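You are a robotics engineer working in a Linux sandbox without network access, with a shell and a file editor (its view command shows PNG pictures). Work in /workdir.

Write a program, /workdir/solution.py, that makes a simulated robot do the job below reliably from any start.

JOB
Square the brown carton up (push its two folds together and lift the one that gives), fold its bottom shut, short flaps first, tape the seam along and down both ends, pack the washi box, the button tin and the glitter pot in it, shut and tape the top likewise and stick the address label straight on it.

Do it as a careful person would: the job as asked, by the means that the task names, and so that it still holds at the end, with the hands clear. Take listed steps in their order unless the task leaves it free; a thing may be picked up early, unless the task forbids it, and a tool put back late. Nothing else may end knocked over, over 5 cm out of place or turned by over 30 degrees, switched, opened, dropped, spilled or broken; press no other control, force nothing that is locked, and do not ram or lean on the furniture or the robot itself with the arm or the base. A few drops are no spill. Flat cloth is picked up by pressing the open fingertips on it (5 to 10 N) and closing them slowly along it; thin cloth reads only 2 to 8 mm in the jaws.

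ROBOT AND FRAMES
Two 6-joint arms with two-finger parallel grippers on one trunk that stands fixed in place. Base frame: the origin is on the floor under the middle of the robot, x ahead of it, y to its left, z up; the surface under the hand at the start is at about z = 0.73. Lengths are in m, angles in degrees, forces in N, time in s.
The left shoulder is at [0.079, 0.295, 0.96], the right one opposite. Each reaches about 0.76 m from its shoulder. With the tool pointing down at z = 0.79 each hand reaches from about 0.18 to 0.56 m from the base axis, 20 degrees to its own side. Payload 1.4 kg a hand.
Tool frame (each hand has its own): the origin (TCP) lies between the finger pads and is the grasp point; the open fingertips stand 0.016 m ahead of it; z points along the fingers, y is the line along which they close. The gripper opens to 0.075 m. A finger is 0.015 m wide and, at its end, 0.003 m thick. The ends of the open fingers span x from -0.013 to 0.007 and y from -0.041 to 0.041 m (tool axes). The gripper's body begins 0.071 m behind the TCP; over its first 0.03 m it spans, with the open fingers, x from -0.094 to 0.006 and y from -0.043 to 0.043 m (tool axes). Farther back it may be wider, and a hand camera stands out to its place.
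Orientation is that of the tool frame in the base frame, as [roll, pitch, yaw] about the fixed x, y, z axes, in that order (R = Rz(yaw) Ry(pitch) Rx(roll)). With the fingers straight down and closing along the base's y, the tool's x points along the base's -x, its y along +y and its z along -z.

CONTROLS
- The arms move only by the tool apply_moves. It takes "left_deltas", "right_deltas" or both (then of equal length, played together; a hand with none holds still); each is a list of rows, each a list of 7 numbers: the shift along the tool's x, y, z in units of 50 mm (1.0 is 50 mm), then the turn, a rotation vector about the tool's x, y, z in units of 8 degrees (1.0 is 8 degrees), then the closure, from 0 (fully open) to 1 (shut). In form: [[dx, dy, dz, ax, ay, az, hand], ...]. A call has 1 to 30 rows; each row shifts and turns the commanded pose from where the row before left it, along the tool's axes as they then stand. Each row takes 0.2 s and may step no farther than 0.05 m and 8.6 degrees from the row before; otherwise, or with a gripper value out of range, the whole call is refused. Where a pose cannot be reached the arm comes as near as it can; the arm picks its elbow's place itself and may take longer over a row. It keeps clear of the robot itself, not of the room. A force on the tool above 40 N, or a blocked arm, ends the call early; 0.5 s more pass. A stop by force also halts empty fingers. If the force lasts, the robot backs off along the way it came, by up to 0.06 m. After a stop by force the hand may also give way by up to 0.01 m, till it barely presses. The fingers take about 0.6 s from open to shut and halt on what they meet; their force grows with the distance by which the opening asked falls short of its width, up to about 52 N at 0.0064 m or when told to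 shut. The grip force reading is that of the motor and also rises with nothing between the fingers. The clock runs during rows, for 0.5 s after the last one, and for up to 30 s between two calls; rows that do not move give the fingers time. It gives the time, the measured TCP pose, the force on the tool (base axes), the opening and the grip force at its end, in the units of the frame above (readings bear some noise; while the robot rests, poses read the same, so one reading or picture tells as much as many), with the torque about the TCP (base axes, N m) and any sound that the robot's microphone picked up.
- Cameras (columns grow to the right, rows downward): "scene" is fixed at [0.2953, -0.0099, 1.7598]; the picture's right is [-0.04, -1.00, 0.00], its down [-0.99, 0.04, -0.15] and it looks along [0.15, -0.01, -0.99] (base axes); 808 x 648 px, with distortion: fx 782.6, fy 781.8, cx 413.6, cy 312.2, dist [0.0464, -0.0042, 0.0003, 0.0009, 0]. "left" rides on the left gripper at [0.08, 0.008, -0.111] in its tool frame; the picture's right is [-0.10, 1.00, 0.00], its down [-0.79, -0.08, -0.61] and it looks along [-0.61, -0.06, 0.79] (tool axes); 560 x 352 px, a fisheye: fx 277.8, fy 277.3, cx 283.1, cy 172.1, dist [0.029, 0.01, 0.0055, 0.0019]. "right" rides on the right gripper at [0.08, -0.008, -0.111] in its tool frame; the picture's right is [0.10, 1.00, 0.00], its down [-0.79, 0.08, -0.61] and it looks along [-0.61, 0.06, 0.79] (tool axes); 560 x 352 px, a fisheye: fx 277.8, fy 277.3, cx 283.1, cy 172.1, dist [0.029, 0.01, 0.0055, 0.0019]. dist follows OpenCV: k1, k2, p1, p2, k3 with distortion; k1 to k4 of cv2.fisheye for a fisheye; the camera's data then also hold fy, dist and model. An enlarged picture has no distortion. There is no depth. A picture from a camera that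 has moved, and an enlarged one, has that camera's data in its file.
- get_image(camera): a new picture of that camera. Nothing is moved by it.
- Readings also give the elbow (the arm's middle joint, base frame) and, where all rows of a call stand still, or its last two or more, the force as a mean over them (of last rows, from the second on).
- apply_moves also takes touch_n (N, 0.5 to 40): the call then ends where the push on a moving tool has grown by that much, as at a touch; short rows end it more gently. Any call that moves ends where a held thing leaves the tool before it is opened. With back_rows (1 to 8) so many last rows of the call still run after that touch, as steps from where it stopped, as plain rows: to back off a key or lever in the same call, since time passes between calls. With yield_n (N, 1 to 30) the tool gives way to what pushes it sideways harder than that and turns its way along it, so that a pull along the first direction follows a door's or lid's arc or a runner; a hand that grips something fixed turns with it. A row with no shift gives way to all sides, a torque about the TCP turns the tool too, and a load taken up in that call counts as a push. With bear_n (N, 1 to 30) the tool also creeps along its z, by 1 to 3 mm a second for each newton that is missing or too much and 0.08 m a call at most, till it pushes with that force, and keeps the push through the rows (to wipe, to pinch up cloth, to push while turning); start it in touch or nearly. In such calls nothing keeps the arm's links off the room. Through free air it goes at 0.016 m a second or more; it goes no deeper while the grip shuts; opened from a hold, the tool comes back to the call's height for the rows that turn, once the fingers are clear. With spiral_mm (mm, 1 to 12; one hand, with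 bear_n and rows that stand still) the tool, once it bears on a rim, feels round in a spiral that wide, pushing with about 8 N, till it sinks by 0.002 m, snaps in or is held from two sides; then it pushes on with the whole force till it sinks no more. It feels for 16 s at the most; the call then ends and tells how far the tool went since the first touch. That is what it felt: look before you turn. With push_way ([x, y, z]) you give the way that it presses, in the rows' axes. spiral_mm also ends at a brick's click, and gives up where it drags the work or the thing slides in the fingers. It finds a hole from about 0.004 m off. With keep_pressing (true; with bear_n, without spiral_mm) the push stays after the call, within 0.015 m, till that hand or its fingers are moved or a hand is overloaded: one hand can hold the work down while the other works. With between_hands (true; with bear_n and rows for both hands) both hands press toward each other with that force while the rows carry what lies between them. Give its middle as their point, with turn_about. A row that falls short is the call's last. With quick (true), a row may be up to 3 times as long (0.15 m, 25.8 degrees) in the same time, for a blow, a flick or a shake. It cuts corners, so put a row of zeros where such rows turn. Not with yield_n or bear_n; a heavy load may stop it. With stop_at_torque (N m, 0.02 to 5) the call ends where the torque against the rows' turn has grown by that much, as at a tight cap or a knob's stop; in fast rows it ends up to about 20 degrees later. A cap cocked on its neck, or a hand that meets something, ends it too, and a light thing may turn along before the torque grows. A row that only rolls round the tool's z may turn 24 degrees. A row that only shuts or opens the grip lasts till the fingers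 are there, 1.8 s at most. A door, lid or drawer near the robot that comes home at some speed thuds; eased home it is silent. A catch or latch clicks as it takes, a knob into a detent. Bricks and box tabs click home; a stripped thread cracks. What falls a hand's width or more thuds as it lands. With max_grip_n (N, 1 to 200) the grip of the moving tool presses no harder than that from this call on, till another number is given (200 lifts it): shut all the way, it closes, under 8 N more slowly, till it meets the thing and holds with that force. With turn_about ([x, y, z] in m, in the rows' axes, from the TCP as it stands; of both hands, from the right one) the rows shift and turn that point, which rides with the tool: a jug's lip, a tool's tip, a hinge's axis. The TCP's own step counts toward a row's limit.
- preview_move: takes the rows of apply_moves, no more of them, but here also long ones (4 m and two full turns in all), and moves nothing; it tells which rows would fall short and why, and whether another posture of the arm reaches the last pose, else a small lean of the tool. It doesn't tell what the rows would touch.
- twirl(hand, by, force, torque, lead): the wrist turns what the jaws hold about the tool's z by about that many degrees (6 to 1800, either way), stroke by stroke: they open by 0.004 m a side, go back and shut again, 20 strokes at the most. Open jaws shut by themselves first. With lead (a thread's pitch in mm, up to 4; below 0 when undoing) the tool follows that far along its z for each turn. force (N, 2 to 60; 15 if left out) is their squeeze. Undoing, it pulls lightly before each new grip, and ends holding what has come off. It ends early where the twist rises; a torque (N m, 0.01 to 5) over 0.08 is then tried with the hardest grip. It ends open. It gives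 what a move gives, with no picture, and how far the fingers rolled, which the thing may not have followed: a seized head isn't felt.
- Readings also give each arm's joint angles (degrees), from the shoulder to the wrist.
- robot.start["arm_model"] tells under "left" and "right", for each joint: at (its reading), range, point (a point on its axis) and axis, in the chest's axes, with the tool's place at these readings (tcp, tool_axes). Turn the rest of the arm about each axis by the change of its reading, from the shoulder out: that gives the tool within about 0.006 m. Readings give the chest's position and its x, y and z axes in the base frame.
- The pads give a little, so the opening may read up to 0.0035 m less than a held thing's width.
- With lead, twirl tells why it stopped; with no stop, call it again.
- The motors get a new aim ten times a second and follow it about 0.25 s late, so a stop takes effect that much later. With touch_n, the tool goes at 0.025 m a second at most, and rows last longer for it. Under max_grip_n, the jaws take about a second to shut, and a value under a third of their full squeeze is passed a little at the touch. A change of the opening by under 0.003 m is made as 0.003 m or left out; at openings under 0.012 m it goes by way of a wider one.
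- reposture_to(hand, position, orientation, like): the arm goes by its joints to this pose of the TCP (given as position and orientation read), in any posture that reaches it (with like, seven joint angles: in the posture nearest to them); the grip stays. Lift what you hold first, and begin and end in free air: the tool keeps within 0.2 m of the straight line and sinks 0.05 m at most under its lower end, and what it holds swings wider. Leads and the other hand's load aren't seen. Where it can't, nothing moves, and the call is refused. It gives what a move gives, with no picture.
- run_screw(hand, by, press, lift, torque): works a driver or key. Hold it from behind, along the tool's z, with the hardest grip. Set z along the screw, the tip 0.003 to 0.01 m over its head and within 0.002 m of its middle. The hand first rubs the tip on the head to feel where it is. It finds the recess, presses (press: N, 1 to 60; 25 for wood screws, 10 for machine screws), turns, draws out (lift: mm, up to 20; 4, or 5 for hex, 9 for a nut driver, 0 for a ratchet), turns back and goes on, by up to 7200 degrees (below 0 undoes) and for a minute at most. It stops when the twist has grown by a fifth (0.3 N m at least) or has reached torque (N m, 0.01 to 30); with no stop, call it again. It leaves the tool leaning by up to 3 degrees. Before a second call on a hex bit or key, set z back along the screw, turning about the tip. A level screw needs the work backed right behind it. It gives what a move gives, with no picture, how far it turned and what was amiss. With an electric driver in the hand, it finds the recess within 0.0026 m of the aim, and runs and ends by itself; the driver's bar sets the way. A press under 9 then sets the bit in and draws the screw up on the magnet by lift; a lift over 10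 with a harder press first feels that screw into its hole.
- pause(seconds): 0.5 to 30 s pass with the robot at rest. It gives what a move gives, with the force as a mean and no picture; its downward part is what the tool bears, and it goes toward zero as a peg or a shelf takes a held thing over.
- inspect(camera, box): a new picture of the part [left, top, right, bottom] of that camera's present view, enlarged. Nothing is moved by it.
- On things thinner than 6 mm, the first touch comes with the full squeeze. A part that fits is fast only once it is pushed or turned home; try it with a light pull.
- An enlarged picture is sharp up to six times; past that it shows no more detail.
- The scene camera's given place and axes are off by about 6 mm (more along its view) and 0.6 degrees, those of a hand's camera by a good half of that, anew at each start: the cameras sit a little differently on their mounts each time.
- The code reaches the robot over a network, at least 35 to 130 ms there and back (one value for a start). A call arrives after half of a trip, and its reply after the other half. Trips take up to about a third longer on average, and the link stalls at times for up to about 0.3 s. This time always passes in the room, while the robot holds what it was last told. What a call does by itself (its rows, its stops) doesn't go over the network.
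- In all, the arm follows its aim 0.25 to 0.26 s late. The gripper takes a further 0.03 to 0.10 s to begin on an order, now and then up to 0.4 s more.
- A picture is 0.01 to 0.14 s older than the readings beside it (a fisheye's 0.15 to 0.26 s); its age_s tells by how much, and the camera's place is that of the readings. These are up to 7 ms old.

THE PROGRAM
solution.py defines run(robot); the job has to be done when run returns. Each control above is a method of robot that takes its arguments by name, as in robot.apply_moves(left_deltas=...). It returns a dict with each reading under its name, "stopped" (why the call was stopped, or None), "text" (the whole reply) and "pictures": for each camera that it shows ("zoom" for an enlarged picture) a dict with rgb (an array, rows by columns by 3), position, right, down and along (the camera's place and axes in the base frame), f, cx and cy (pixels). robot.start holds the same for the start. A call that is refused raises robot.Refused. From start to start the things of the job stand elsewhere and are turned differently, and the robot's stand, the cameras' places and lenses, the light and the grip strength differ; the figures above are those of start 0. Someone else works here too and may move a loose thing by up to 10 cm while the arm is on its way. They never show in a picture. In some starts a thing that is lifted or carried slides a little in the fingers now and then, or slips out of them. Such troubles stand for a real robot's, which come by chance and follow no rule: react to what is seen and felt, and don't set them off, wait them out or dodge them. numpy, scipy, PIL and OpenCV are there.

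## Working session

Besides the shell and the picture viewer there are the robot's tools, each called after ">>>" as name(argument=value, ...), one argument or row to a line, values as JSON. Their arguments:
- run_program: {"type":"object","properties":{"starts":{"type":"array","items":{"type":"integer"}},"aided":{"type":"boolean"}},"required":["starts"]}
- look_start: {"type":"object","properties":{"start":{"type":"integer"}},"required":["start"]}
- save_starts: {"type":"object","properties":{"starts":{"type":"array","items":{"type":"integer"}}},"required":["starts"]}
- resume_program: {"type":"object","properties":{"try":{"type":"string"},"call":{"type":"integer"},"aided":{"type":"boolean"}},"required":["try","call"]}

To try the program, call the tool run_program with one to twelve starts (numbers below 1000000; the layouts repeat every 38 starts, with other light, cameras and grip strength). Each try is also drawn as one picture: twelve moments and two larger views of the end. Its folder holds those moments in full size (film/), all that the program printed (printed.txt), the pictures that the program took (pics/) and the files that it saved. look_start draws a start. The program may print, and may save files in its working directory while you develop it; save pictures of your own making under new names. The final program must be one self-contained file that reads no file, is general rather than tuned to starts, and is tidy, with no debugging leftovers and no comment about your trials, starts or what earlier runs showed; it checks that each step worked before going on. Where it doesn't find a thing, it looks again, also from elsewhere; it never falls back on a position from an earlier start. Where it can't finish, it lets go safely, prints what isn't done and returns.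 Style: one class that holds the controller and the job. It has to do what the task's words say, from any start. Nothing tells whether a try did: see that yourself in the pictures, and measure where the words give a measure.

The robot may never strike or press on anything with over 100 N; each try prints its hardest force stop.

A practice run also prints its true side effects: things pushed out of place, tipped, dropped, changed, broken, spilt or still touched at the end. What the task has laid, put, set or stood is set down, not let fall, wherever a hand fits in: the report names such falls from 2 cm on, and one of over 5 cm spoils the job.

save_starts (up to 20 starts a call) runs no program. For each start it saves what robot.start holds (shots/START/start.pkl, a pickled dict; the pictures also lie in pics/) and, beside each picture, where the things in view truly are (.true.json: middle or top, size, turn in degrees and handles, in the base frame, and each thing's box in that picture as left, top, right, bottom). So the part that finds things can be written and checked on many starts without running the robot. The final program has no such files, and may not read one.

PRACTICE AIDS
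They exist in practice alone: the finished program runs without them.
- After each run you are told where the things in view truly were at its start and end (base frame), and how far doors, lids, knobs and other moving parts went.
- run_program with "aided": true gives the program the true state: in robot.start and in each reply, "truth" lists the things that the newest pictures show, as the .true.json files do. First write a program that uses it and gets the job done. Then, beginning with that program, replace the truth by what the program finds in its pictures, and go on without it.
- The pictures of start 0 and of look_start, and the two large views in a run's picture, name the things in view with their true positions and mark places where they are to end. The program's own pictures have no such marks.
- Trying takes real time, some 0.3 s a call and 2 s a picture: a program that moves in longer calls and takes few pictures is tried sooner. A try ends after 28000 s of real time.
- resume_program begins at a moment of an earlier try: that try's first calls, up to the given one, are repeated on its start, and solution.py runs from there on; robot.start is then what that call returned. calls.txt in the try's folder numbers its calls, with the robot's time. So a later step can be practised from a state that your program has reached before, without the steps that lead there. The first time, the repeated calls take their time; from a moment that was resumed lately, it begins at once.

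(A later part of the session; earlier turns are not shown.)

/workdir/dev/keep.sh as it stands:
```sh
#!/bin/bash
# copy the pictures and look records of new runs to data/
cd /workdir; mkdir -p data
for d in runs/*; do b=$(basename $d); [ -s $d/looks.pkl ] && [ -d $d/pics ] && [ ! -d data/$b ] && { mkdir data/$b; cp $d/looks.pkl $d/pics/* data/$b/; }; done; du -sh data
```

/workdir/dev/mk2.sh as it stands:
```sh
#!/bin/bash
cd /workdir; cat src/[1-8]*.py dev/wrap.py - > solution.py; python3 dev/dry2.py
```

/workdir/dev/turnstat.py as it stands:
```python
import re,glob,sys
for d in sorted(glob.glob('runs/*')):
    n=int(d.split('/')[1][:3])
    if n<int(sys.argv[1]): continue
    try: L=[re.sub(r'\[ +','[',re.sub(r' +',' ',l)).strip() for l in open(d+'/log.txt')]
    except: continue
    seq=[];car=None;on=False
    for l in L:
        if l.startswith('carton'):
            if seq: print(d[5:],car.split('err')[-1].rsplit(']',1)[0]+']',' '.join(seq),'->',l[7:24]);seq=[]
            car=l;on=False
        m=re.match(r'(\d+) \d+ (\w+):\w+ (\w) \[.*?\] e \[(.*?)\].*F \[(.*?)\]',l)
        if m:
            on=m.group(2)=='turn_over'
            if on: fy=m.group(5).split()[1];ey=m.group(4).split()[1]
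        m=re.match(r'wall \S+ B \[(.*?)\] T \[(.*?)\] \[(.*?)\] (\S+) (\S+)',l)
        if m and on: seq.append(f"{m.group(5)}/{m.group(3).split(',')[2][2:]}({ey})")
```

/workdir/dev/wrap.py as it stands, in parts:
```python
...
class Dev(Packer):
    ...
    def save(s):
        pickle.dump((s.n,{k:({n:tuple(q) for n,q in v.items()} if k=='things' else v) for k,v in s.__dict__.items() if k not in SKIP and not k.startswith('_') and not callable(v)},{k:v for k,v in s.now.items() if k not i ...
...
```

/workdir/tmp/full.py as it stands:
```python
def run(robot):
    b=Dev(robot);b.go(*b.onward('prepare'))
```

```bash
cd /workdir; python3 dev/turnstat.py 129; dev/sm 130_start162 "peel|LABEL|carton"
```

```text
129_start170  [1 1] 60/901(6) 54/789(10) 90/738(2) -> T [421 -342] 3 90
 carton T [442 -140] 42 90 [90 90 90 90] err [2 2] 0.4
726 1321 peel_labe:mo l [552 270 813] e [-2 0 2] [0 1 0] F [-1 2 3] o 40 m 15 
727 1322 peel_labe:tr l [554 269 810] e [0 0 -1] [-1 0 0] F [-4 3 2] o 40 m 15 
728 1322 peel_labe:tr l [554 270 810] e [1 0 -1] [0 0 0] F [-5 4 3] o 40 m 15 
729 1324 peel_labe:mo l [561 310 809] e [-3 3 -2] [1 0 0] F [5 -3 -3] o 40 m 16 
730 1325 peel_labe:gr l [561 312 819] e [-3 4 8] [3 0 0] F [5 -3 1] o 0 m 16 
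731 1328 peel_labe:mo l [568 288 908] e [2 1 -3] [1 0 0] F [2 0 -3] o 0 m 15 
 LABEL (([-18, 8]), (0.1)) 0.53 true [-15 2 10] -1.4 13
 LABEL (([-2, -1]), (0.2)) 0.49 true [2 -7 12] -1.4 16
 carton T [443 -141] 42 90 [90 82 82 90] err [1 1] 0.4
 LABEL (([-2, 2]), (-1.6)) 0.9 true [-2 -4 -5] -1.4 0
```

```bash
cd /workdir; export OMP_NUM_THREADS=1; dev/keep.sh; dev/mk2.sh < tmp/full.py | tail -3
```

```text
2.7G	data
eased call 242 right 10 [-36.  73.  14. 102.  45. -32.] 1.058
label left 0 0 20 -1 [ 470 -150] [215.   1.  70.]
dry ok 440 calls 863 s
```

>>> run_program(
  starts=[171,172,173,174,176,177,178,179,180,181,182,183],
  aided=true,
)

```text
start 171: the program ran to its end; ended at 820 s after 458 calls; force stops 0; side effects: none; picture: runs/131_start171/film.png
truly, at the start (base frame, m): brown carton middle [0.534, -0.195, 0.732], turned -90.0 degrees; washi box middle [0.45, 0.261, 0.75], turned -157.0 degrees; brown carton inside top [0.491, -0.195, 0.813], turned -90.0 degrees; button tin middle [0.528, 0.204, 0.752], turned -144.0 degrees; glitter pot middle [0.447, 0.165, 0.761], turned -154.0 degrees; address label middle [0.539, 0.079, 0.811], turned -154.0 degrees; card mat middle [0.507, 0.144, 0.733], turned -154.0 degrees; label feeder middle [0.55, 0.056, 0.773], turned -154.0 degrees; brown carton left bottom flap middle [0.449, -0.165, 0.738], turned to 0.0 degrees (shut 90.0, open 0.0); brown carton front bottom flap middle [0.445, -0.195, 0.732], turned to 0.0 degrees (shut 90.0, open 0.0); brown carton back bottom flap middle [0.445, -0.355, 0.741], turned to 0.0 degrees (shut 90.0, open 0.0); brown carton left wall middle [0.534, -0.165, 0.738], turned to 2.0 degrees (shut 90.0, open 0.0); brown carton back wall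 middle [0.534, -0.355, 0.741], turned to 178.0 degrees (shut 90.0, open 0.0); brown carton left top flap middle [0.618, -0.165, 0.738], turned to 0.0 degrees (shut 90.0, open 0.0); brown carton front top flap middle [0.622, -0.195, 0.732], turned to 0.0 degrees (shut 90.0, open 0.0)
truly, at the end (base frame, m): brown carton middle [0.35, -0.35, 0.78], turned 93.0 degrees; washi box middle [0.407, -0.371, 0.751], turned 93.0 degrees; brown carton inside top [0.432, -0.346, 0.738], turned 93.0 degrees; button tin middle [0.409, -0.105, 0.746], turned 162.0 degrees; glitter pot middle [0.447, 0.166, 0.761], turned -154.0 degrees; address label middle [0.54, 0.082, 0.811], turned -154.0 degrees; card mat middle [0.507, 0.145, 0.733], turned -154.0 degrees
truly, parts that move: brown carton left bottom flap turns from 90 (shut) to 0 (open) degrees: 0 at the start, 0 to 160.1 on the way, 90.2 at the end; brown carton front bottom flap turns from 90 (shut) to 0 (open) degrees: 0 at the start, -1.4 to 90.5 on the way, 90.4 at the end; brown carton back bottom flap turns from 90 (shut) to 0 (open) degrees: 0 at the start, -17.6 to 90.4 on the way, 90.3 at the end; brown carton left wall turns from 90 (shut) to 0 (open) degrees: 2 at the start, 2 to 135 on the way, 87.9 at the end; brown carton back wall turns from 90 (shut) to 0 (open) degrees: 178 at the start, 45 to 178 on the way, 92.1 at the end; brown carton left top flap turns from 90 (shut) to 0 (open) degrees: 0 at the start, 0 to 3.3 on the way, 1.2 at the end; brown carton front top flap turns from 90 (shut) to 0 (open) degrees: 0 at the start, -8.4 to 10.1 on the way, -0.1 at the end; brown carton back top flap turns from 90 (shut) to 0 (open) degrees: 0 at the start, -3.9 to 11.6 on the way, -0.7 at the end
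STOP the button tin was not found

start 172: the program ran to its end; ended at 1445 s after 803 calls; force stops 1, the hardest at 40 N; side effects: none; picture: runs/131_start172/film.png
truly, at the start (base frame, m): brown carton middle [0.414, -0.196, 0.732], turned -73.0 degrees; washi box middle [0.435, 0.305, 0.75], turned -173.0 degrees; brown carton inside top [0.374, -0.208, 0.813], turned -73.0 degrees; button tin middle [0.494, 0.23, 0.752], turned -160.0 degrees; glitter pot middle [0.406, 0.214, 0.761], turned -170.0 degrees; address label middle [0.47, 0.107, 0.811], turned -170.0 degrees; brown carton left bottom flap middle [0.324, -0.192, 0.738], turned to 0.0 degrees (shut 90.0, open 0.0); brown carton left wall middle [0.405, -0.167, 0.738], turned to 2.0 degrees (shut 90.0, open 0.0); brown carton front bottom flap middle [0.329, -0.221, 0.732], turned to 0.0 degrees (shut 90.0, open 0.0); label feeder middle [0.475, 0.081, 0.773], turned -170.0 degrees; card mat middle [0.458, 0.178, 0.733], turned -170.0 degrees; brown carton left top flap middle [0.487, -0.143, 0.738], turned to 0.0 degrees (shut 90.0, open 0.0); brown carton front top flap middle [0.499, -0.171, 0.732], turned to 0.0 degrees (shut 90.0, open 0.0); brown carton back bottom flap middle [0.375, -0.375, 0.741], turned to 0.0 degrees (shut 90.0, open 0.0); brown carton back wall middle [0.46, -0.349, 0.741], turned to 178.0 degrees (shut 90.0, open 0.0); brown carton right bottom flap middle [0.387, -0.402, 0.735], turned to -0.0 degrees (shut 90.0, open 0.0)
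truly, at the end (base frame, m): brown carton middle [0.532, -0.175, 0.78], turned -73.0 degrees; glitter pot middle [0.423, -0.193, 0.758], turned -20.0 degrees; address label middle [0.49, -0.18, 0.83], turned -164.0 degrees; card mat middle [0.458, 0.178, 0.733], turned -170.0 degrees; label feeder middle [0.475, 0.081, 0.773], turned -170.0 degrees
truly, parts that move: brown carton left bottom flap turns from 90 (shut) to 0 (open) degrees: 0 at the start, 0 to 149.5 on the way, 89.7 at the end; brown carton left wall turns from 90 (shut) to 0 (open) degrees: 2 at the start, 2 to 135 on the way, 92 at the end; brown carton front bottom flap turns from 90 (shut) to 0 (open) degrees: 0 at the start, -1.4 to 90.4 on the way, 90 at the end; brown carton left top flap turns from 90 (shut) to 0 (open) degrees: 0 at the start, -0.4 to 134.8 on the way, 90 at the end; brown carton front top flap turns from 90 (shut) to 0 (open) degrees: 0 at the start, -4.7 to 90.3 on the way, 90.3 at the end; brown carton back bottom flap turns from 90 (shut) to 0 (open) degrees: 0 at the start, -17 to 90.3 on the way, 90 at the end; brown carton back wall turns from 90 (shut) to 0 (open) degrees: 178 at the start, 45 to 178 on the way, 88 at the end; brown carton right bottom flap turns from 90 (shut) to 0 (open) degrees: -0 at the start, -0 to 152.2 on the way, 89.7 at the end

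start 173: the program ran to its end; ended at 1366 s after 753 calls; force stops 0; side effects: none; picture: runs/131_start173/film.png
truly, at the start (base frame, m): brown carton middle [0.385, -0.198, 0.732], turned -71.0 degrees; washi box middle [0.514, 0.149, 0.75], turned 110.0 degrees; brown carton inside top [0.345, -0.212, 0.813], turned -71.0 degrees; button tin middle [0.453, 0.074, 0.752], turned 123.0 degrees; glitter pot middle [0.418, 0.157, 0.761], turned 113.0 degrees; address label middle [0.328, 0.07, 0.811], turned 113.0 degrees; label feeder middle [0.304, 0.06, 0.773], turned 113.0 degrees; brown carton left wall middle [0.375, -0.17, 0.738], turned to 2.0 degrees (shut 90.0, open 0.0); brown carton left bottom flap middle [0.295, -0.198, 0.738], turned to 0.0 degrees (shut 90.0, open 0.0); brown carton front bottom flap middle [0.301, -0.228, 0.732], turned to 0.0 degrees (shut 90.0, open 0.0); brown carton left top flap middle [0.455, -0.142, 0.738], turned to 0.0 degrees (shut 90.0, open 0.0); brown carton front top flap middle [0.469, -0.169, 0.732], turned to 0.0 degrees (shut 90.0, open 0.0); card mat middle [0.394, 0.098, 0.733], turned 113.0 degrees; brown carton back wall middle [0.437, -0.349, 0.741], turned to 178.0 degrees (shut 90.0, open 0.0); brown carton back bottom flap middle [0.353, -0.379, 0.741], turned to 0.0 degrees (shut 90.0, open 0.0); brown carton right wall middle [0.447, -0.378, 0.735], turned to 2.0 degrees (shut 90.0, open 0.0)
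truly, at the end (base frame, m): brown carton middle [0.51, -0.195, 0.78], turned -80.0 degrees; glitter pot middle [0.403, -0.203, 0.758], turned -74.0 degrees; address label middle [0.396, -0.211, 0.83], turned -170.0 degrees; label feeder middle [0.304, 0.059, 0.773], turned 113.0 degrees; card mat middle [0.394, 0.097, 0.733], turned 113.0 degrees
truly, parts that move: brown carton left wall turns from 90 (shut) to 0 (open) degrees: 2 at the start, 2 to 135 on the way, 90.6 at the end; brown carton left bottom flap turns from 90 (shut) to 0 (open) degrees: 0 at the start, 0 to 149.4 on the way, 89.7 at the end; brown carton front bottom flap turns from 90 (shut) to 0 (open) degrees: 0 at the start, 0 to 90.3 on the way, 90 at the end; brown carton left top flap turns from 90 (shut) to 0 (open) degrees: 0 at the start, 0 to 129 on the way, 90 at the end; brown carton front top flap turns from 90 (shut) to 0 (open) degrees: 0 at the start, -2.5 to 90.3 on the way, 90.2 at the end; brown carton back wall turns from 90 (shut) to 0 (open) degrees: 178 at the start, 45 to 178 on the way, 89.4 at the end; brown carton back bottom flap turns from 90 (shut) to 0 (open) degrees: 0 at the start, -21.6 to 90.3 on the way, 90 at the end; brown carton right wall turns from 90 (shut) to 0 (open) degrees: 2 at the start, 2 to 135 on the way, 90.6 at the end

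start 174: the program ran to its end; ended at 1346 s after 725 calls; force stops 0; side effects: none; picture: runs/131_start174/film.png
truly, at the start (base frame, m): brown carton middle [0.484, -0.094, 0.732], turned -91.0 degrees; washi box middle [0.571, 0.227, 0.75], turned -108.0 degrees; brown carton inside top [0.442, -0.094, 0.813], turned -91.0 degrees; button tin middle [0.664, 0.248, 0.752], turned -95.0 degrees; glitter pot middle [0.641, 0.161, 0.761], turned -105.0 degrees; address label middle [0.766, 0.174, 0.811], turned -105.0 degrees; brown carton left bottom flap middle [0.4, -0.063, 0.738], turned to 0.0 degrees (shut 90.0, open 0.0); brown carton front bottom flap middle [0.395, -0.093, 0.732], turned to 0.0 degrees (shut 90.0, open 0.0); brown carton left wall middle [0.485, -0.064, 0.738], turned to 2.0 degrees (shut 90.0, open 0.0); brown carton back bottom flap middle [0.393, -0.253, 0.741], turned to 0.0 degrees (shut 90.0, open 0.0); brown carton left top flap middle [0.57, -0.065, 0.738], turned to 0.0 degrees (shut 90.0, open 0.0); brown carton back wall middle [0.482, -0.254, 0.741], turned to 178.0 degrees (shut 90.0, open 0.0); brown carton front top flap middle [0.573, -0.095, 0.732], turned to 0.0 degrees (shut 90.0, open 0.0); card mat middle [0.696, 0.193, 0.733], turned -105.0 degrees
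truly, at the end (base frame, m): brown carton middle [0.538, -0.098, 0.78], turned -60.0 degrees; glitter pot middle [0.45, -0.166, 0.758], turned -125.0 degrees; address label middle [0.439, -0.165, 0.83], turned -149.0 degrees; brown carton left wall middle [0.412, -0.046, 0.78], turned to 87.9 degrees (shut 90.0, open 0.0)
truly, parts that move: brown carton left bottom flap turns from 90 (shut) to 0 (open) degrees: 0 at the start, 0 to 159 on the way, 89.7 at the end; brown carton front bottom flap turns from 90 (shut) to 0 (open) degrees: 0 at the start, -3.9 to 90.4 on the way, 90 at the end; brown carton left wall turns from 90 (shut) to 0 (open) degrees: 2 at the start, 2 to 135 on the way, 87.9 at the end; brown carton back bottom flap turns from 90 (shut) to 0 (open) degrees: 0 at the start, -10.5 to 90.4 on the way, 90 at the end; brown carton left top flap turns from 90 (shut) to 0 (open) degrees: 0 at the start, 0 to 112.2 on the way, 89.9 at the end; brown carton back wall turns from 90 (shut) to 0 (open) degrees: 178 at the start, 45 to 178 on the way, 92.1 at the end; brown carton front top flap turns from 90 (shut) to 0 (open) degrees: 0 at the start, -3.2 to 90.3 on the way, 90.2 at the end; brown carton back top flap turns from 90 (shut) to 0 (open) degrees: 0 at the start, -4.6 to 90.3 on the way, 90.2 at the end

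start 176: the program ran to its end; ended at 1472 s after 795 calls; force stops 0; side effects: none; picture: runs/131_start176/film.png
truly, at the start (base frame, m): washi box middle [0.672, 0.053, 0.75], turned 57.0 degrees; brown carton inside top [0.36, -0.184, 0.813], turned -92.0 degrees; button tin middle [0.576, 0.057, 0.752], turned 70.0 degrees; glitter pot middle [0.621, 0.135, 0.761], turned 60.0 degrees; address label middle [0.497, 0.155, 0.811], turned 60.0 degrees; brown carton left bottom flap middle [0.318, -0.152, 0.738], turned to 0.0 degrees (shut 90.0, open 0.0); brown carton front bottom flap middle [0.313, -0.182, 0.732], turned to 0.0 degrees (shut 90.0, open 0.0); brown carton left wall middle [0.403, -0.155, 0.738], turned to 2.0 degrees (shut 90.0, open 0.0); label feeder middle [0.475, 0.168, 0.773], turned 60.0 degrees; brown carton back bottom flap middle [0.308, -0.342, 0.741], turned to 0.0 degrees (shut 90.0, open 0.0); brown carton back wall middle [0.396, -0.345, 0.741], turned to 178.0 degrees (shut 90.0, open 0.0); brown carton left top flap middle [0.488, -0.158, 0.738], turned to 0.0 degrees (shut 90.0, open 0.0); brown carton front top flap middle [0.491, -0.188, 0.732], turned to 0.0 degrees (shut 90.0, open 0.0); brown carton back top flap middle [0.485, -0.348, 0.741], turned to 0.0 degrees (shut 90.0, open 0.0); card mat middle [0.56, 0.118, 0.733], turned 60.0 degrees
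truly, at the end (base frame, m): brown carton middle [0.517, -0.189, 0.78], turned -86.0 degrees; washi box middle [0.464, -0.169, 0.751], turned 94.0 degrees; brown carton inside top [0.435, -0.195, 0.738], turned -86.0 degrees; glitter pot middle [0.39, -0.197, 0.759], turned 64.0 degrees; address label middle [0.401, -0.197, 0.83], turned 5.0 degrees; label feeder middle [0.475, 0.168, 0.773], turned 60.0 degrees
truly, parts that move: brown carton left bottom flap turns from 90 (shut) to 0 (open) degrees: 0 at the start, 0 to 156.7 on the way, 89.7 at the end; brown carton front bottom flap turns from 90 (shut) to 0 (open) degrees: 0 at the start, -2.1 to 90.5 on the way, 90 at the end; brown carton left wall turns from 90 (shut) to 0 (open) degrees: 2 at the start, 2 to 135 on the way, 88.2 at the end; brown carton back bottom flap turns from 90 (shut) to 0 (open) degrees: 0 at the start, -19.5 to 90.5 on the way, 90 at the end; brown carton back wall turns from 90 (shut) to 0 (open) degrees: 178 at the start, 45 to 178 on the way, 91.8 at the end; brown carton left top flap turns from 90 (shut) to 0 (open) degrees: 0 at the start, 0 to 116.3 on the way, 89.9 at the end; brown carton front top flap turns from 90 (shut) to 0 (open) degrees: 0 at the start, -2.9 to 90.3 on the way, 90.2 at the end; brown carton back top flap turns from 90 (shut) to 0 (open) degrees: 0 at the start, -1 to 90.3 on the way, 90.2 at the end

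start 177: the program ran to its end; ended at 1599 s after 857 calls; force stops 8, the hardest at 46 N; side effects: none; picture: runs/131_start177/film.png
truly, at the start (base frame, m): washi box middle [0.419, 0.287, 0.75], turned -134.0 degrees; brown carton inside top [0.489, -0.111, 0.813], turned -98.0 degrees; button tin middle [0.513, 0.266, 0.752], turned -121.0 degrees; glitter pot middle [0.454, 0.198, 0.761], turned -131.0 degrees; address label middle [0.572, 0.155, 0.811], turned -131.0 degrees; card mat middle [0.517, 0.202, 0.733], turned -131.0 degrees; label feeder middle [0.591, 0.138, 0.773], turned -131.0 degrees; brown carton left bottom flap middle [0.45, -0.075, 0.738], turned to 0.0 degrees (shut 90.0, open 0.0); brown carton front bottom flap middle [0.442, -0.104, 0.732], turned to 0.0 degrees (shut 90.0, open 0.0); brown carton back bottom flap middle [0.421, -0.263, 0.741], turned to 0.0 degrees (shut 90.0, open 0.0); brown carton left wall middle [0.535, -0.086, 0.738], turned to 2.0 degrees (shut 90.0, open 0.0); brown carton back wall middle [0.509, -0.275, 0.741], turned to 178.0 degrees (shut 90.0, open 0.0); brown carton left top flap middle [0.619, -0.098, 0.738], turned to 0.0 degrees (shut 90.0, open 0.0); brown carton front top flap middle [0.618, -0.129, 0.732], turned to 0.0 degrees (shut 90.0, open 0.0)
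truly, at the end (base frame, m): brown carton middle [0.379, -0.158, 0.78], turned 100.0 degrees; washi box middle [0.454, -0.172, 0.751], turned 103.0 degrees; glitter pot middle [0.5, -0.124, 0.754], turned 97.0 degrees; address label middle [0.572, 0.155, 0.811], turned -131.0 degrees; card mat middle [0.517, 0.202, 0.733], turned -131.0 degrees; brown carton right wall middle [0.44, -0.031, 0.78], turned to 88.2 degrees (shut 90.0, open 0.0); label feeder middle [0.591, 0.138, 0.773], turned -131.0 degrees
truly, parts that move: brown carton left bottom flap turns from 90 (shut) to 0 (open) degrees: 0 at the start, 0 to 165.4 on the way, 89.7 at the end; brown carton front bottom flap turns from 90 (shut) to 0 (open) degrees: 0 at the start, -1.5 to 90.6 on the way, 90 at the end; brown carton back bottom flap turns from 90 (shut) to 0 (open) degrees: 0 at the start, -23.3 to 90.5 on the way, 90 at the end; brown carton left wall turns from 90 (shut) to 0 (open) degrees: 2 at the start, 2 to 135 on the way, 88.2 at the end; brown carton back wall turns from 90 (shut) to 0 (open) degrees: 178 at the start, 45 to 178 on the way, 91.8 at the end; brown carton left top flap turns from 90 (shut) to 0 (open) degrees: 0 at the start, -1.9 to 130.6 on the way, 88.6 at the end; brown carton front top flap turns from 90 (shut) to 0 (open) degrees: 0 at the start, -11.6 to 90.3 on the way, 53.1 at the end; brown carton back top flap turns from 90 (shut) to 0 (open) degrees: 0 at the start, -3.5 to 90.3 on the way, 53.2 at the end
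STOP taping did not work

start 178: the program ran to its end; ended at 1673 s after 892 calls; force stops 0; side effects: none; picture: runs/131_start178/film.png
truly, at the start (base frame, m): brown carton middle [0.465, -0.049, 0.732], turned -92.0 degrees; washi box middle [0.588, 0.405, 0.75], turned 169.0 degrees; brown carton inside top [0.423, -0.048, 0.813], turned -92.0 degrees; button tin middle [0.621, 0.315, 0.752], turned -178.0 degrees; glitter pot middle [0.532, 0.327, 0.761], turned 172.0 degrees; address label middle [0.561, 0.205, 0.811], turned 172.0 degrees; brown carton front bottom flap middle [0.376, -0.046, 0.732], turned to 0.0 degrees (shut 90.0, open 0.0); brown carton left bottom flap middle [0.381, -0.016, 0.738], turned to 0.0 degrees (shut 90.0, open 0.0); brown carton back bottom flap middle [0.371, -0.206, 0.741], turned to 0.0 degrees (shut 90.0, open 0.0); brown carton left wall middle [0.466, -0.019, 0.738], turned to 2.0 degrees (shut 90.0, open 0.0); brown carton back wall middle [0.46, -0.209, 0.741], turned to 178.0 degrees (shut 90.0, open 0.0); brown carton left top flap middle [0.55, -0.022, 0.738], turned to 0.0 degrees (shut 90.0, open 0.0); brown carton front top flap middle [0.553, -0.052, 0.732], turned to 0.0 degrees (shut 90.0, open 0.0); brown carton back top flap middle [0.548, -0.212, 0.741], turned to 0.0 degrees (shut 90.0, open 0.0); label feeder middle [0.557, 0.179, 0.773], turned 172.0 degrees
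truly, at the end (base frame, m): brown carton middle [0.528, -0.143, 0.78], turned -76.0 degrees; glitter pot middle [0.412, -0.167, 0.758], turned 68.0 degrees; address label middle [0.419, -0.17, 0.83], turned -165.0 degrees; label feeder middle [0.557, 0.179, 0.773], turned 172.0 degrees; card mat middle [0.571, 0.276, 0.733], turned 172.0 degrees
truly, parts that move: brown carton front bottom flap turns from 90 (shut) to 0 (open) degrees: 0 at the start, -4.8 to 90.4 on the way, 90 at the end; brown carton left bottom flap turns from 90 (shut) to 0 (open) degrees: 0 at the start, 0 to 154.2 on the way, 89.7 at the end; brown carton back bottom flap turns from 90 (shut) to 0 (open) degrees: 0 at the start, -18.1 to 90.3 on the way, 90 at the end; brown carton left wall turns from 90 (shut) to 0 (open) degrees: 2 at the start, 2 to 135 on the way, 88 at the end; brown carton back wall turns from 90 (shut) to 0 (open) degrees: 178 at the start, 45 to 178 on the way, 92 at the end; brown carton left top flap turns from 90 (shut) to 0 (open) degrees: 0 at the start, 0 to 111.7 on the way, 89.9 at the end; brown carton front top flap turns from 90 (shut) to 0 (open) degrees: 0 at the start, -4.9 to 90.3 on the way, 90.2 at the end; brown carton back top flap turns from 90 (shut) to 0 (open) degrees: 0 at the start, -5.8 to 90.3 on the way, 90.2 at the end

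start 179: the program ran to its end; ended at 1766 s after 942 calls; force stops 0; side effects: none; picture: runs/131_start179/film.png
truly, at the start (base frame, m): brown carton middle [0.496, -0.191, 0.732], turned -81.0 degrees; washi box middle [0.71, 0.138, 0.75], turned 107.0 degrees; brown carton inside top [0.455, -0.198, 0.813], turned -81.0 degrees; button tin middle [0.646, 0.067, 0.752], turned 120.0 degrees; glitter pot middle [0.615, 0.151, 0.761], turned 110.0 degrees; address label middle [0.521, 0.069, 0.811], turned 110.0 degrees; brown carton left bottom flap middle [0.408, -0.176, 0.738], turned to 0.0 degrees (shut 90.0, open 0.0); brown carton front bottom flap middle [0.409, -0.206, 0.732], turned to 0.0 degrees (shut 90.0, open 0.0); label feeder middle [0.496, 0.06, 0.773], turned 110.0 degrees; brown carton back bottom flap middle [0.435, -0.364, 0.741], turned to 0.0 degrees (shut 90.0, open 0.0); brown carton left wall middle [0.491, -0.162, 0.738], turned to 2.0 degrees (shut 90.0, open 0.0); brown carton back wall middle [0.522, -0.349, 0.741], turned to 178.0 degrees (shut 90.0, open 0.0); brown carton left top flap middle [0.575, -0.148, 0.738], turned to 0.0 degrees (shut 90.0, open 0.0); card mat middle [0.588, 0.093, 0.733], turned 110.0 degrees; brown carton front top flap middle [0.584, -0.177, 0.732], turned to 0.0 degrees (shut 90.0, open 0.0); brown carton back top flap middle [0.61, -0.335, 0.741], turned to 0.0 degrees (shut 90.0, open 0.0)
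truly, at the end (base frame, m): brown carton middle [0.538, -0.183, 0.78], turned -85.0 degrees; washi box middle [0.48, -0.161, 0.751], turned -87.0 degrees; address label middle [0.428, -0.205, 0.83], turned -179.0 degrees; label feeder middle [0.495, 0.059, 0.773], turned 108.0 degrees
truly, parts that move: brown carton left bottom flap turns from 90 (shut) to 0 (open) degrees: 0 at the start, 0 to 161.9 on the way, 89.7 at the end; brown carton front bottom flap turns from 90 (shut) to 0 (open) degrees: 0 at the start, -2.5 to 90.5 on the way, 90 at the end; brown carton back bottom flap turns from 90 (shut) to 0 (open) degrees: 0 at the start, -15.7 to 90.4 on the way, 90 at the end; brown carton left wall turns from 90 (shut) to 0 (open) degrees: 2 at the start, 2 to 135 on the way, 88 at the end; brown carton back wall turns from 90 (shut) to 0 (open) degrees: 178 at the start, 45 to 178 on the way, 92 at the end; brown carton left top flap turns from 90 (shut) to 0 (open) degrees: 0 at the start, 0 to 118.1 on the way, 89.9 at the end; brown carton front top flap turns from 90 (shut) to 0 (open) degrees: 0 at the start, -7.6 to 90.3 on the way, 90.2 at the end; brown carton back top flap turns from 90 (shut) to 0 (open) degrees: 0 at the start, -5.4 to 90.3 on the way, 90.2 at the end

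start 180: the program ran to its end; ended at 1540 s after 818 calls; force stops 0; side effects: none; picture: runs/131_start180/film.png
truly, at the start (base frame, m): brown carton middle [0.471, -0.135, 0.732], turned -67.0 degrees; washi box middle [0.658, 0.101, 0.75], turned 71.0 degrees; brown carton inside top [0.432, -0.151, 0.813], turned -67.0 degrees; button tin middle [0.564, 0.081, 0.752], turned 84.0 degrees; glitter pot middle [0.588, 0.167, 0.761], turned 74.0 degrees; address label middle [0.464, 0.155, 0.811], turned 74.0 degrees; label feeder middle [0.439, 0.163, 0.773], turned 74.0 degrees; brown carton left bottom flap middle [0.381, -0.14, 0.738], turned to 0.0 degrees (shut 90.0, open 0.0); brown carton front bottom flap middle [0.389, -0.169, 0.732], turned to 0.0 degrees (shut 90.0, open 0.0); brown carton left wall middle [0.459, -0.107, 0.738], turned to 2.0 degrees (shut 90.0, open 0.0); card mat middle [0.533, 0.136, 0.733], turned 74.0 degrees; brown carton back bottom flap middle [0.45, -0.317, 0.741], turned to 0.0 degrees (shut 90.0, open 0.0); brown carton right bottom flap middle [0.466, -0.343, 0.735], turned to -0.0 degrees (shut 90.0, open 0.0); brown carton left top flap middle [0.538, -0.074, 0.738], turned to 0.0 degrees (shut 90.0, open 0.0); brown carton back wall middle [0.532, -0.282, 0.741], turned to 178.0 degrees (shut 90.0, open 0.0); brown carton front top flap middle [0.553, -0.101, 0.732], turned to 0.0 degrees (shut 90.0, open 0.0)
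truly, at the end (base frame, m): brown carton middle [0.529, -0.133, 0.78], turned -78.0 degrees; washi box middle [0.471, -0.106, 0.751], turned 103.0 degrees; glitter pot middle [0.406, -0.144, 0.759], turned -50.0 degrees; address label middle [0.419, -0.155, 0.83], turned 10.0 degrees; label feeder middle [0.439, 0.163, 0.773], turned 74.0 degrees; card mat middle [0.533, 0.136, 0.733], turned 74.0 degrees
truly, parts that move: brown carton left bottom flap turns from 90 (shut) to 0 (open) degrees: 0 at the start, 0 to 147.4 on the way, 89.7 at the end; brown carton front bottom flap turns from 90 (shut) to 0 (open) degrees: 0 at the start, 0 to 90.3 on the way, 90 at the end; brown carton left wall turns from 90 (shut) to 0 (open) degrees: 2 at the start, 2 to 135 on the way, 91.8 at the end; brown carton back bottom flap turns from 90 (shut) to 0 (open) degrees: 0 at the start, -19.8 to 90.3 on the way, 90 at the end; brown carton right bottom flap turns from 90 (shut) to 0 (open) degrees: -0 at the start, -0.1 to 149.9 on the way, 89.7 at the end; brown carton left top flap turns from 90 (shut) to 0 (open) degrees: 0 at the start, -0.3 to 115.8 on the way, 89.9 at the end; brown carton back wall turns from 90 (shut) to 0 (open) degrees: 178 at the start, 45 to 178 on the way, 88.2 at the end; brown carton front top flap turns from 90 (shut) to 0 (open) degrees: 0 at the start, -4.3 to 90.3 on the way, 90.1 at the end

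start 181: the program ran to its end; ended at 1360 s after 733 calls; force stops 1, the hardest at 40 N; side effects: none; picture: runs/131_start181/film.png
truly, at the start (base frame, m): brown carton middle [0.422, -0.149, 0.732], turned -57.0 degrees; washi box middle [0.42, 0.312, 0.75], turned -168.0 degrees; brown carton inside top [0.387, -0.172, 0.813], turned -57.0 degrees; button tin middle [0.485, 0.241, 0.752], turned -155.0 degrees; glitter pot middle [0.398, 0.219, 0.761], turned -165.0 degrees; address label middle [0.471, 0.117, 0.811], turned -165.0 degrees; brown carton left bottom flap middle [0.334, -0.171, 0.738], turned to 0.0 degrees (shut 90.0, open 0.0); label feeder middle [0.477, 0.092, 0.773], turned -165.0 degrees; brown carton front bottom flap middle [0.348, -0.198, 0.732], turned to 0.0 degrees (shut 90.0, open 0.0); brown carton left wall middle [0.405, -0.124, 0.738], turned to 2.0 degrees (shut 90.0, open 0.0); card mat middle [0.453, 0.187, 0.733], turned -165.0 degrees; brown carton left top flap middle [0.476, -0.077, 0.738], turned to 0.0 degrees (shut 90.0, open 0.0); brown carton front top flap middle [0.496, -0.1, 0.732], turned to 0.0 degrees (shut 90.0, open 0.0); brown carton back bottom flap middle [0.436, -0.332, 0.741], turned to 0.0 degrees (shut 90.0, open 0.0); brown carton back wall middle [0.51, -0.283, 0.741], turned to 178.0 degrees (shut 90.0, open 0.0); brown carton back top flap middle [0.584, -0.234, 0.741], turned to 0.0 degrees (shut 90.0, open 0.0)
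truly, at the end (base frame, m): brown carton middle [0.518, -0.151, 0.78], turned -75.0 degrees; glitter pot middle [0.415, -0.173, 0.758], turned -12.0 degrees; address label middle [0.486, -0.171, 0.83], turned -164.0 degrees; card mat middle [0.453, 0.188, 0.733], turned -165.0 degrees; label feeder middle [0.478, 0.094, 0.773], turned -166.0 degrees
truly, parts that move: brown carton left bottom flap turns from 90 (shut) to 0 (open) degrees: 0 at the start, 0 to 154.9 on the way, 89.7 at the end; brown carton front bottom flap turns from 90 (shut) to 0 (open) degrees: 0 at the start, -1.3 to 90.4 on the way, 90 at the end; brown carton left wall turns from 90 (shut) to 0 (open) degrees: 2 at the start, 2 to 135 on the way, 87.8 at the end; brown carton left top flap turns from 90 (shut) to 0 (open) degrees: 0 at the start, 0 to 116.8 on the way, 90 at the end; brown carton front top flap turns from 90 (shut) to 0 (open) degrees: 0 at the start, -2.2 to 90.3 on the way, 90.3 at the end; brown carton back bottom flap turns from 90 (shut) to 0 (open) degrees: 0 at the start, -21.9 to 90.5 on the way, 90 at the end; brown carton back wall turns from 90 (shut) to 0 (open) degrees: 178 at the start, 45 to 178 on the way, 92.2 at the end; brown carton back top flap turns from 90 (shut) to 0 (open) degrees: 0 at the start, -4.1 to 90.3 on the way, 90.2 at the end

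start 182: the program ran to its end; ended at 1536 s after 843 calls; force stops 0; side effects: none; picture: runs/131_start182/film.png
truly, at the start (base frame, m): brown carton middle [0.487, -0.066, 0.732], turned -109.0 degrees; washi box middle [0.624, 0.29, 0.75], turned 108.0 degrees; brown carton inside top [0.447, -0.052, 0.813], turned -109.0 degrees; button tin middle [0.561, 0.218, 0.752], turned 121.0 degrees; glitter pot middle [0.528, 0.302, 0.761], turned 111.0 degrees; address label middle [0.436, 0.217, 0.811], turned 111.0 degrees; brown carton back bottom flap middle [0.351, -0.189, 0.741], turned to 0.0 degrees (shut 90.0, open 0.0); brown carton front bottom flap middle [0.403, -0.037, 0.732], turned to 0.0 degrees (shut 90.0, open 0.0); brown carton left bottom flap middle [0.416, -0.01, 0.738], turned to 0.0 degrees (shut 90.0, open 0.0); brown carton back wall middle [0.436, -0.217, 0.741], turned to 178.0 degrees (shut 90.0, open 0.0); label feeder middle [0.412, 0.208, 0.773], turned 111.0 degrees; brown carton left wall middle [0.496, -0.037, 0.738], turned to 2.0 degrees (shut 90.0, open 0.0); brown carton back top flap middle [0.52, -0.246, 0.741], turned to 0.0 degrees (shut 90.0, open 0.0); brown carton front top flap middle [0.571, -0.094, 0.732], turned to 0.0 degrees (shut 90.0, open 0.0); brown carton left top flap middle [0.577, -0.064, 0.738], turned to 0.0 degrees (shut 90.0, open 0.0); card mat middle [0.503, 0.243, 0.733], turned 111.0 degrees
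truly, at the end (base frame, m): brown carton middle [0.518, -0.16, 0.78], turned -95.0 degrees; washi box middle [0.469, -0.129, 0.751], turned -98.0 degrees; address label middle [0.412, -0.147, 0.83], turned 178.0 degrees; label feeder middle [0.412, 0.206, 0.773], turned 111.0 degrees; card mat middle [0.503, 0.242, 0.733], turned 111.0 degrees
truly, parts that move: brown carton back bottom flap turns from 90 (shut) to 0 (open) degrees: 0 at the start, -19.8 to 90.4 on the way, 90 at the end; brown carton front bottom flap turns from 90 (shut) to 0 (open) degrees: 0 at the start, -4 to 90.4 on the way, 90 at the end; brown carton left bottom flap turns from 90 (shut) to 0 (open) degrees: 0 at the start, 0 to 149.9 on the way, 89.7 at the end; brown carton back wall turns from 90 (shut) to 0 (open) degrees: 178 at the start, 45 to 178 on the way, 88.9 at the end; brown carton left wall turns from 90 (shut) to 0 (open) degrees: 2 at the start, 2 to 135 on the way, 91.1 at the end; brown carton back top flap turns from 90 (shut) to 0 (open) degrees: 0 at the start, -2.3 to 90.3 on the way, 90.2 at the end; brown carton front top flap turns from 90 (shut) to 0 (open) degrees: 0 at the start, -4.2 to 90.3 on the way, 90.2 at the end; brown carton left top flap turns from 90 (shut) to 0 (open) degrees: 0 at the start, 0 to 112.8 on the way, 89.9 at the end

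start 183: the program ran to its end; ended at 1547 s after 833 calls; force stops 0; side effects: none; picture: runs/131_start183/film.png
truly, at the start (base frame, m): washi box middle [0.49, 0.267, 0.75], turned -178.0 degrees; brown carton inside top [0.484, -0.187, 0.813], turned -94.0 degrees; button tin middle [0.543, 0.186, 0.752], turned -165.0 degrees; glitter pot middle [0.453, 0.178, 0.761], turned -175.0 degrees; address label middle [0.508, 0.065, 0.811], turned -175.0 degrees; brown carton left bottom flap middle [0.444, -0.154, 0.738], turned to 0.0 degrees (shut 90.0, open 0.0); brown carton front bottom flap middle [0.438, -0.183, 0.732], turned to 0.0 degrees (shut 90.0, open 0.0); label feeder middle [0.51, 0.039, 0.773], turned -175.0 degrees; card mat middle [0.502, 0.137, 0.733], turned -175.0 degrees; brown carton left wall middle [0.529, -0.16, 0.738], turned to 2.0 degrees (shut 90.0, open 0.0); brown carton back bottom flap middle [0.426, -0.343, 0.741], turned to 0.0 degrees (shut 90.0, open 0.0); brown carton left top flap middle [0.613, -0.167, 0.738], turned to 0.0 degrees (shut 90.0, open 0.0); brown carton back wall middle [0.514, -0.35, 0.741], turned to 178.0 degrees (shut 90.0, open 0.0); brown carton front top flap middle [0.615, -0.197, 0.732], turned to 0.0 degrees (shut 90.0, open 0.0); brown carton back top flap middle [0.603, -0.356, 0.741], turned to 0.0 degrees (shut 90.0, open 0.0)
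truly, at the end (base frame, m): brown carton middle [0.544, -0.183, 0.78], turned -74.0 degrees; glitter pot middle [0.44, -0.207, 0.758], turned -16.0 degrees; address label middle [0.512, -0.198, 0.83], turned -164.0 degrees; card mat middle [0.503, 0.139, 0.733], turned -175.0 degrees; label feeder middle [0.512, 0.045, 0.773], turned -176.0 degrees
truly, parts that move: brown carton left bottom flap turns from 90 (shut) to 0 (open) degrees: 0 at the start, 0 to 155.7 on the way, 89.7 at the end; brown carton front bottom flap turns from 90 (shut) to 0 (open) degrees: 0 at the start, -0.7 to 90.5 on the way, 90 at the end; brown carton left wall turns from 90 (shut) to 0 (open) degrees: 2 at the start, 2 to 135 on the way, 88.1 at the end; brown carton back bottom flap turns from 90 (shut) to 0 (open) degrees: 0 at the start, -13.4 to 90.4 on the way, 90 at the end; brown carton left top flap turns from 90 (shut) to 0 (open) degrees: 0 at the start, 0 to 115.5 on the way, 90 at the end; brown carton back wall turns from 90 (shut) to 0 (open) degrees: 178 at the start, 45 to 178 on the way, 91.9 at the end; brown carton front top flap turns from 90 (shut) to 0 (open) degrees: 0 at the start, -4.7 to 90.3 on the way, 90.3 at the end; brown carton back top flap turns from 90 (shut) to 0 (open) degrees: 0 at the start, -4 to 90.3 on the way, 90.2 at the end
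```

```bash
cd /workdir; dev/keep.sh; cp -r src src_ctx19a; dev/sm 131_start171 | tail -22 | cut -c1-150; echo; dev/sm 131_start177 | sed -n '/thing washi/,$p' | cut -c1-150 | tail -75 | grep -v "^ gun flat"; python3 - <<'EOF'
import glob
from PIL import Image,ImageDraw
fs=[sorted(glob.glob(r+'/film/*'))[-1] for r in sorted(glob.glob('runs/131*'))]
W=Image.new('RGB',(480*4,300*3))
for k,f in enumerate(fs):
    W.paste(Image.open(f).convert('RGB').resize((480,300),Image.LANCZOS),(k%4*480,k//4*300));ImageDraw.Draw(W).text((k%4*480+3,k//4*300+3),f[14:17],fill='yellow')
W.save('tmp/m.png')
EOF
```

```text
3.4G	data
 thing washi fishe [451 257] 0.97 err [1 -5 0] -1 
 carton T [440 -346] 3 90 [0 0 0 0] err [-2 -1] -0.3
 thing washi fishe [423 -117] 0.88 err [-1 -3 0] -4 
 carton T [430 -347] 3 90 [0 0 0 0] err [-2 -1] 0.2
 thing washi scene None -0.02 err None 4
 thing washi fishe [402 -364] 0.69 err [-5 7 1] -5 4
 packed washi box True
 label [541 81] -153 0.59 err [1 -1 0] 0.7
 thing glitte scene [448 166] 0.64 err [1 0 0] 
 thing button scene [531 206] 0.76 err [3 1 0] 
 carton T [431 -346] 3 90 [0 0 -2 0] err [-1 -1] -0.0
 thing button fishe [537 198] 0.97 err [9 -7 0] 
433 777 set_down:mo l [421 -155 783] e [1 1 18] [1 0 0] F [0 0 0] o 25 m 60 stopped in row 2 (left hand): the held thing left the tool; the commanded 
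 recover
 carton T [430 -346] 3 90 [0 0 0 0] err [-2 -1] 0.1
 thing button scene None 0.0 err None 
 thing button fishe None 0.0 err None 
 thing button scene None 0.0 err None 
 thing button fishe None -0.1 err None 
 thing button fishe None -0.09 err None 
 thing button fishe None -0.09 err None 
 recover

 packed glitter pot True
 carton T [444 -356] 9 90 [2 0 0 6] err [-2 -4] 0.5
 carton T [453 -153] 15 90 [2 2 0 6] err [-4 -8] -0.9
 carton T [456 -159] 22 90 [0 2 -2 0] err [-4 -9] 0.1
 carton T [459 -161] 21 90 [90 68 -2 0] err [-3 -5] 0.8
626 1177 fold_near:mo l [318 -153 905] e [-2 -2 3] [0 1 1] F [-1 0 2] o 0 m 42 the right forearm leant on something, up to 9 N:
626 1177 fold_near:mo r [471 -97 813] e [-1 3 8] [2 2 -1] F [-4 -1 7] o 0 m 39 the right forearm leant on something, up to 9 N:
627 1180 fold_near:mo l [381 -132 870] e [-20 -12 12] [-3 4 -1] F [-12 3 8] o 0 m 51 the right forearm leant on something, up to 4 N:
627 1180 fold_near:mo r [476 -95 811] e [4 5 6] [2 1 -1] F [-3 2 3] o 0 m 38 the right forearm leant on something, up to 4 N:
 carton T [514 -165] 8 90 [90 90 28 0] err [-2 -6] 0.2
 carton T [460 -150] 5 90 [90 90 30 -2] err [-5 -7] 0.2
654 1241 fold_near:mo l [330 -105 905] e [0 -2 3] [0 0 1] F [-2 0 2] o 0 m 53 the right forearm leant on something, up to 14 N:
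654 1241 fold_near:mo r [500 -91 821] e [10 4 16] [2 -2 0] F [-7 -1 13] o 0 m 25 the right forearm leant on something, up to 14 N:
655 1244 fold_near:mo l [401 -102 870] e [-15 -6 12] [-1 4 0] F [-9 5 9] o 0 m 48 the right forearm leant on something, up to 12 N:
655 1244 fold_near:mo r [502 -90 821] e [12 5 16] [3 -2 -1] F [-2 0 11] o 0 m 26 the right forearm leant on something, up to 12 N:
656 1246 fold_near:mo r [504 -146 944] e [4 1 -3] [0 1 -1] F [5 0 -1] o 0 m 26 the right forearm leant on something, up to 13 N:
 carton T [471 -157] -4 90 [88 88 52 56] err [-2 -8] -0.1
 carton T [457 -151] 10 90 [88 88 54 54] err [-5 -8] -0.6
 carton T [457 -149] 10 90 [88 88 52 56] err [-4 -6] -0.5
690 1318 hold_down:mo l [440 -86 854] e [-4 -6 23] [-3 1 -1] F [-1 2 10] o 75 m 65 stopped in row 10 (left hand): the force on the tool passed its lim
 trouble taping stopped in row 10 (left hand): the force on the tool passed its limit 
 recover
 carton T [457 -149] 10 90 [88 88 52 56] err [-4 -7] -0.6
 taped False [0.48] 12
 carton T [457 -149] 10 90 [88 88 52 56] err [-4 -6] -0.6
712 1355 hold_down:mo l [441 -87 854] e [-4 -6 23] [-3 0 -1] F [1 1 10] o 74 m 64 stopped in row 10 (left hand): the force on the tool passed its limi
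 trouble taping stopped in row 10 (left hand): the force on the tool passed its limit 
 recover
 carton T [457 -149] 10 90 [88 88 52 56] err [-4 -7] -0.5
 taped False [0.45] 12
 carton T [457 -150] 10 90 [88 88 52 56] err [-4 -7] -1.0
734 1392 hold_down:mo l [439 -85 854] e [-6 -5 23] [-3 1 -1] F [1 0 9] o 74 m 64 stopped in row 9 (left hand): the force on the tool passed its limit 
 trouble taping stopped in row 9 (left hand): the force on the tool passed its limit a
 recover
 carton T [457 -149] 10 90 [88 88 52 56] err [-5 -6] -0.7
 taped False [0.48] 24
 carton T [457 -149] 10 90 [88 90 52 56] err [-4 -7] -0.6
756 1429 hold_down:mo l [439 -85 854] e [-6 -4 23] [-3 1 -1] F [-2 2 9] o 75 m 65 stopped in row 10 (left hand): the force on the tool passed its limi
 trouble taping stopped in row 10 (left hand): the force on the tool passed its limit 
 recover
 carton T [457 -149] 10 90 [88 88 52 56] err [-4 -7] -0.9
 taped False [0.45] 0
 carton T [458 -149] 10 90 [88 88 52 56] err [-4 -7] -0.5
778 1466 hold_down:mo l [442 -86 854] e [-3 -6 23] [-3 0 -1] F [1 0 10] o 75 m 63 stopped in row 10 (left hand): the force on the tool passed its limi
 trouble taping stopped in row 10 (left hand): the force on the tool passed its limit 
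 recover
 carton T [458 -150] 10 90 [88 88 52 56] err [-4 -7] -0.6
 taped False [0.48] 12
 carton T [457 -149] 11 90 [88 88 52 56] err [-4 -7] -0.5
800 1503 hold_down:mo l [442 -86 853] e [-3 -6 22] [-3 1 -1] F [2 0 10] o 74 m 64 stopped in row 10 (left hand): the force on the tool passed its limi
 trouble taping stopped in row 10 (left hand): the force on the tool passed its limit 
 recover
 carton T [457 -150] 10 90 [88 88 52 56] err [-4 -7] -0.7
 taped False [0.48] 36
 carton T [457 -150] 10 90 [88 88 52 56] err [-5 -7] -1.0
822 1540 hold_down:mo l [443 -87 854] e [-2 -6 23] [-3 0 -1] F [-1 2 9] o 74 m 64 stopped in row 10 (left hand): the force on the tool passed its limi
 trouble taping stopped in row 10 (left hand): the force on the tool passed its limit 
 recover
 carton T [457 -149] 11 90 [88 88 52 56] err [-4 -7] -0.4
 taped False [0.45] -12
 carton T [457 -149] 11 90 [88 88 54 56] err [-4 -7] -0.4
844 1576 hold_down:mo l [441 -88 854] e [-3 -7 23] [-3 0 -1] F [2 0 10] o 74 m 65 stopped in row 10 (left hand): the force on the tool passed its limi
 trouble taping stopped in row 10 (left hand): the force on the tool passed its limit 
 recover
 carton T [457 -150] 11 90 [88 88 52 56] err [-5 -7] -0.3
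 taped False [0.45] 12
 recover
```

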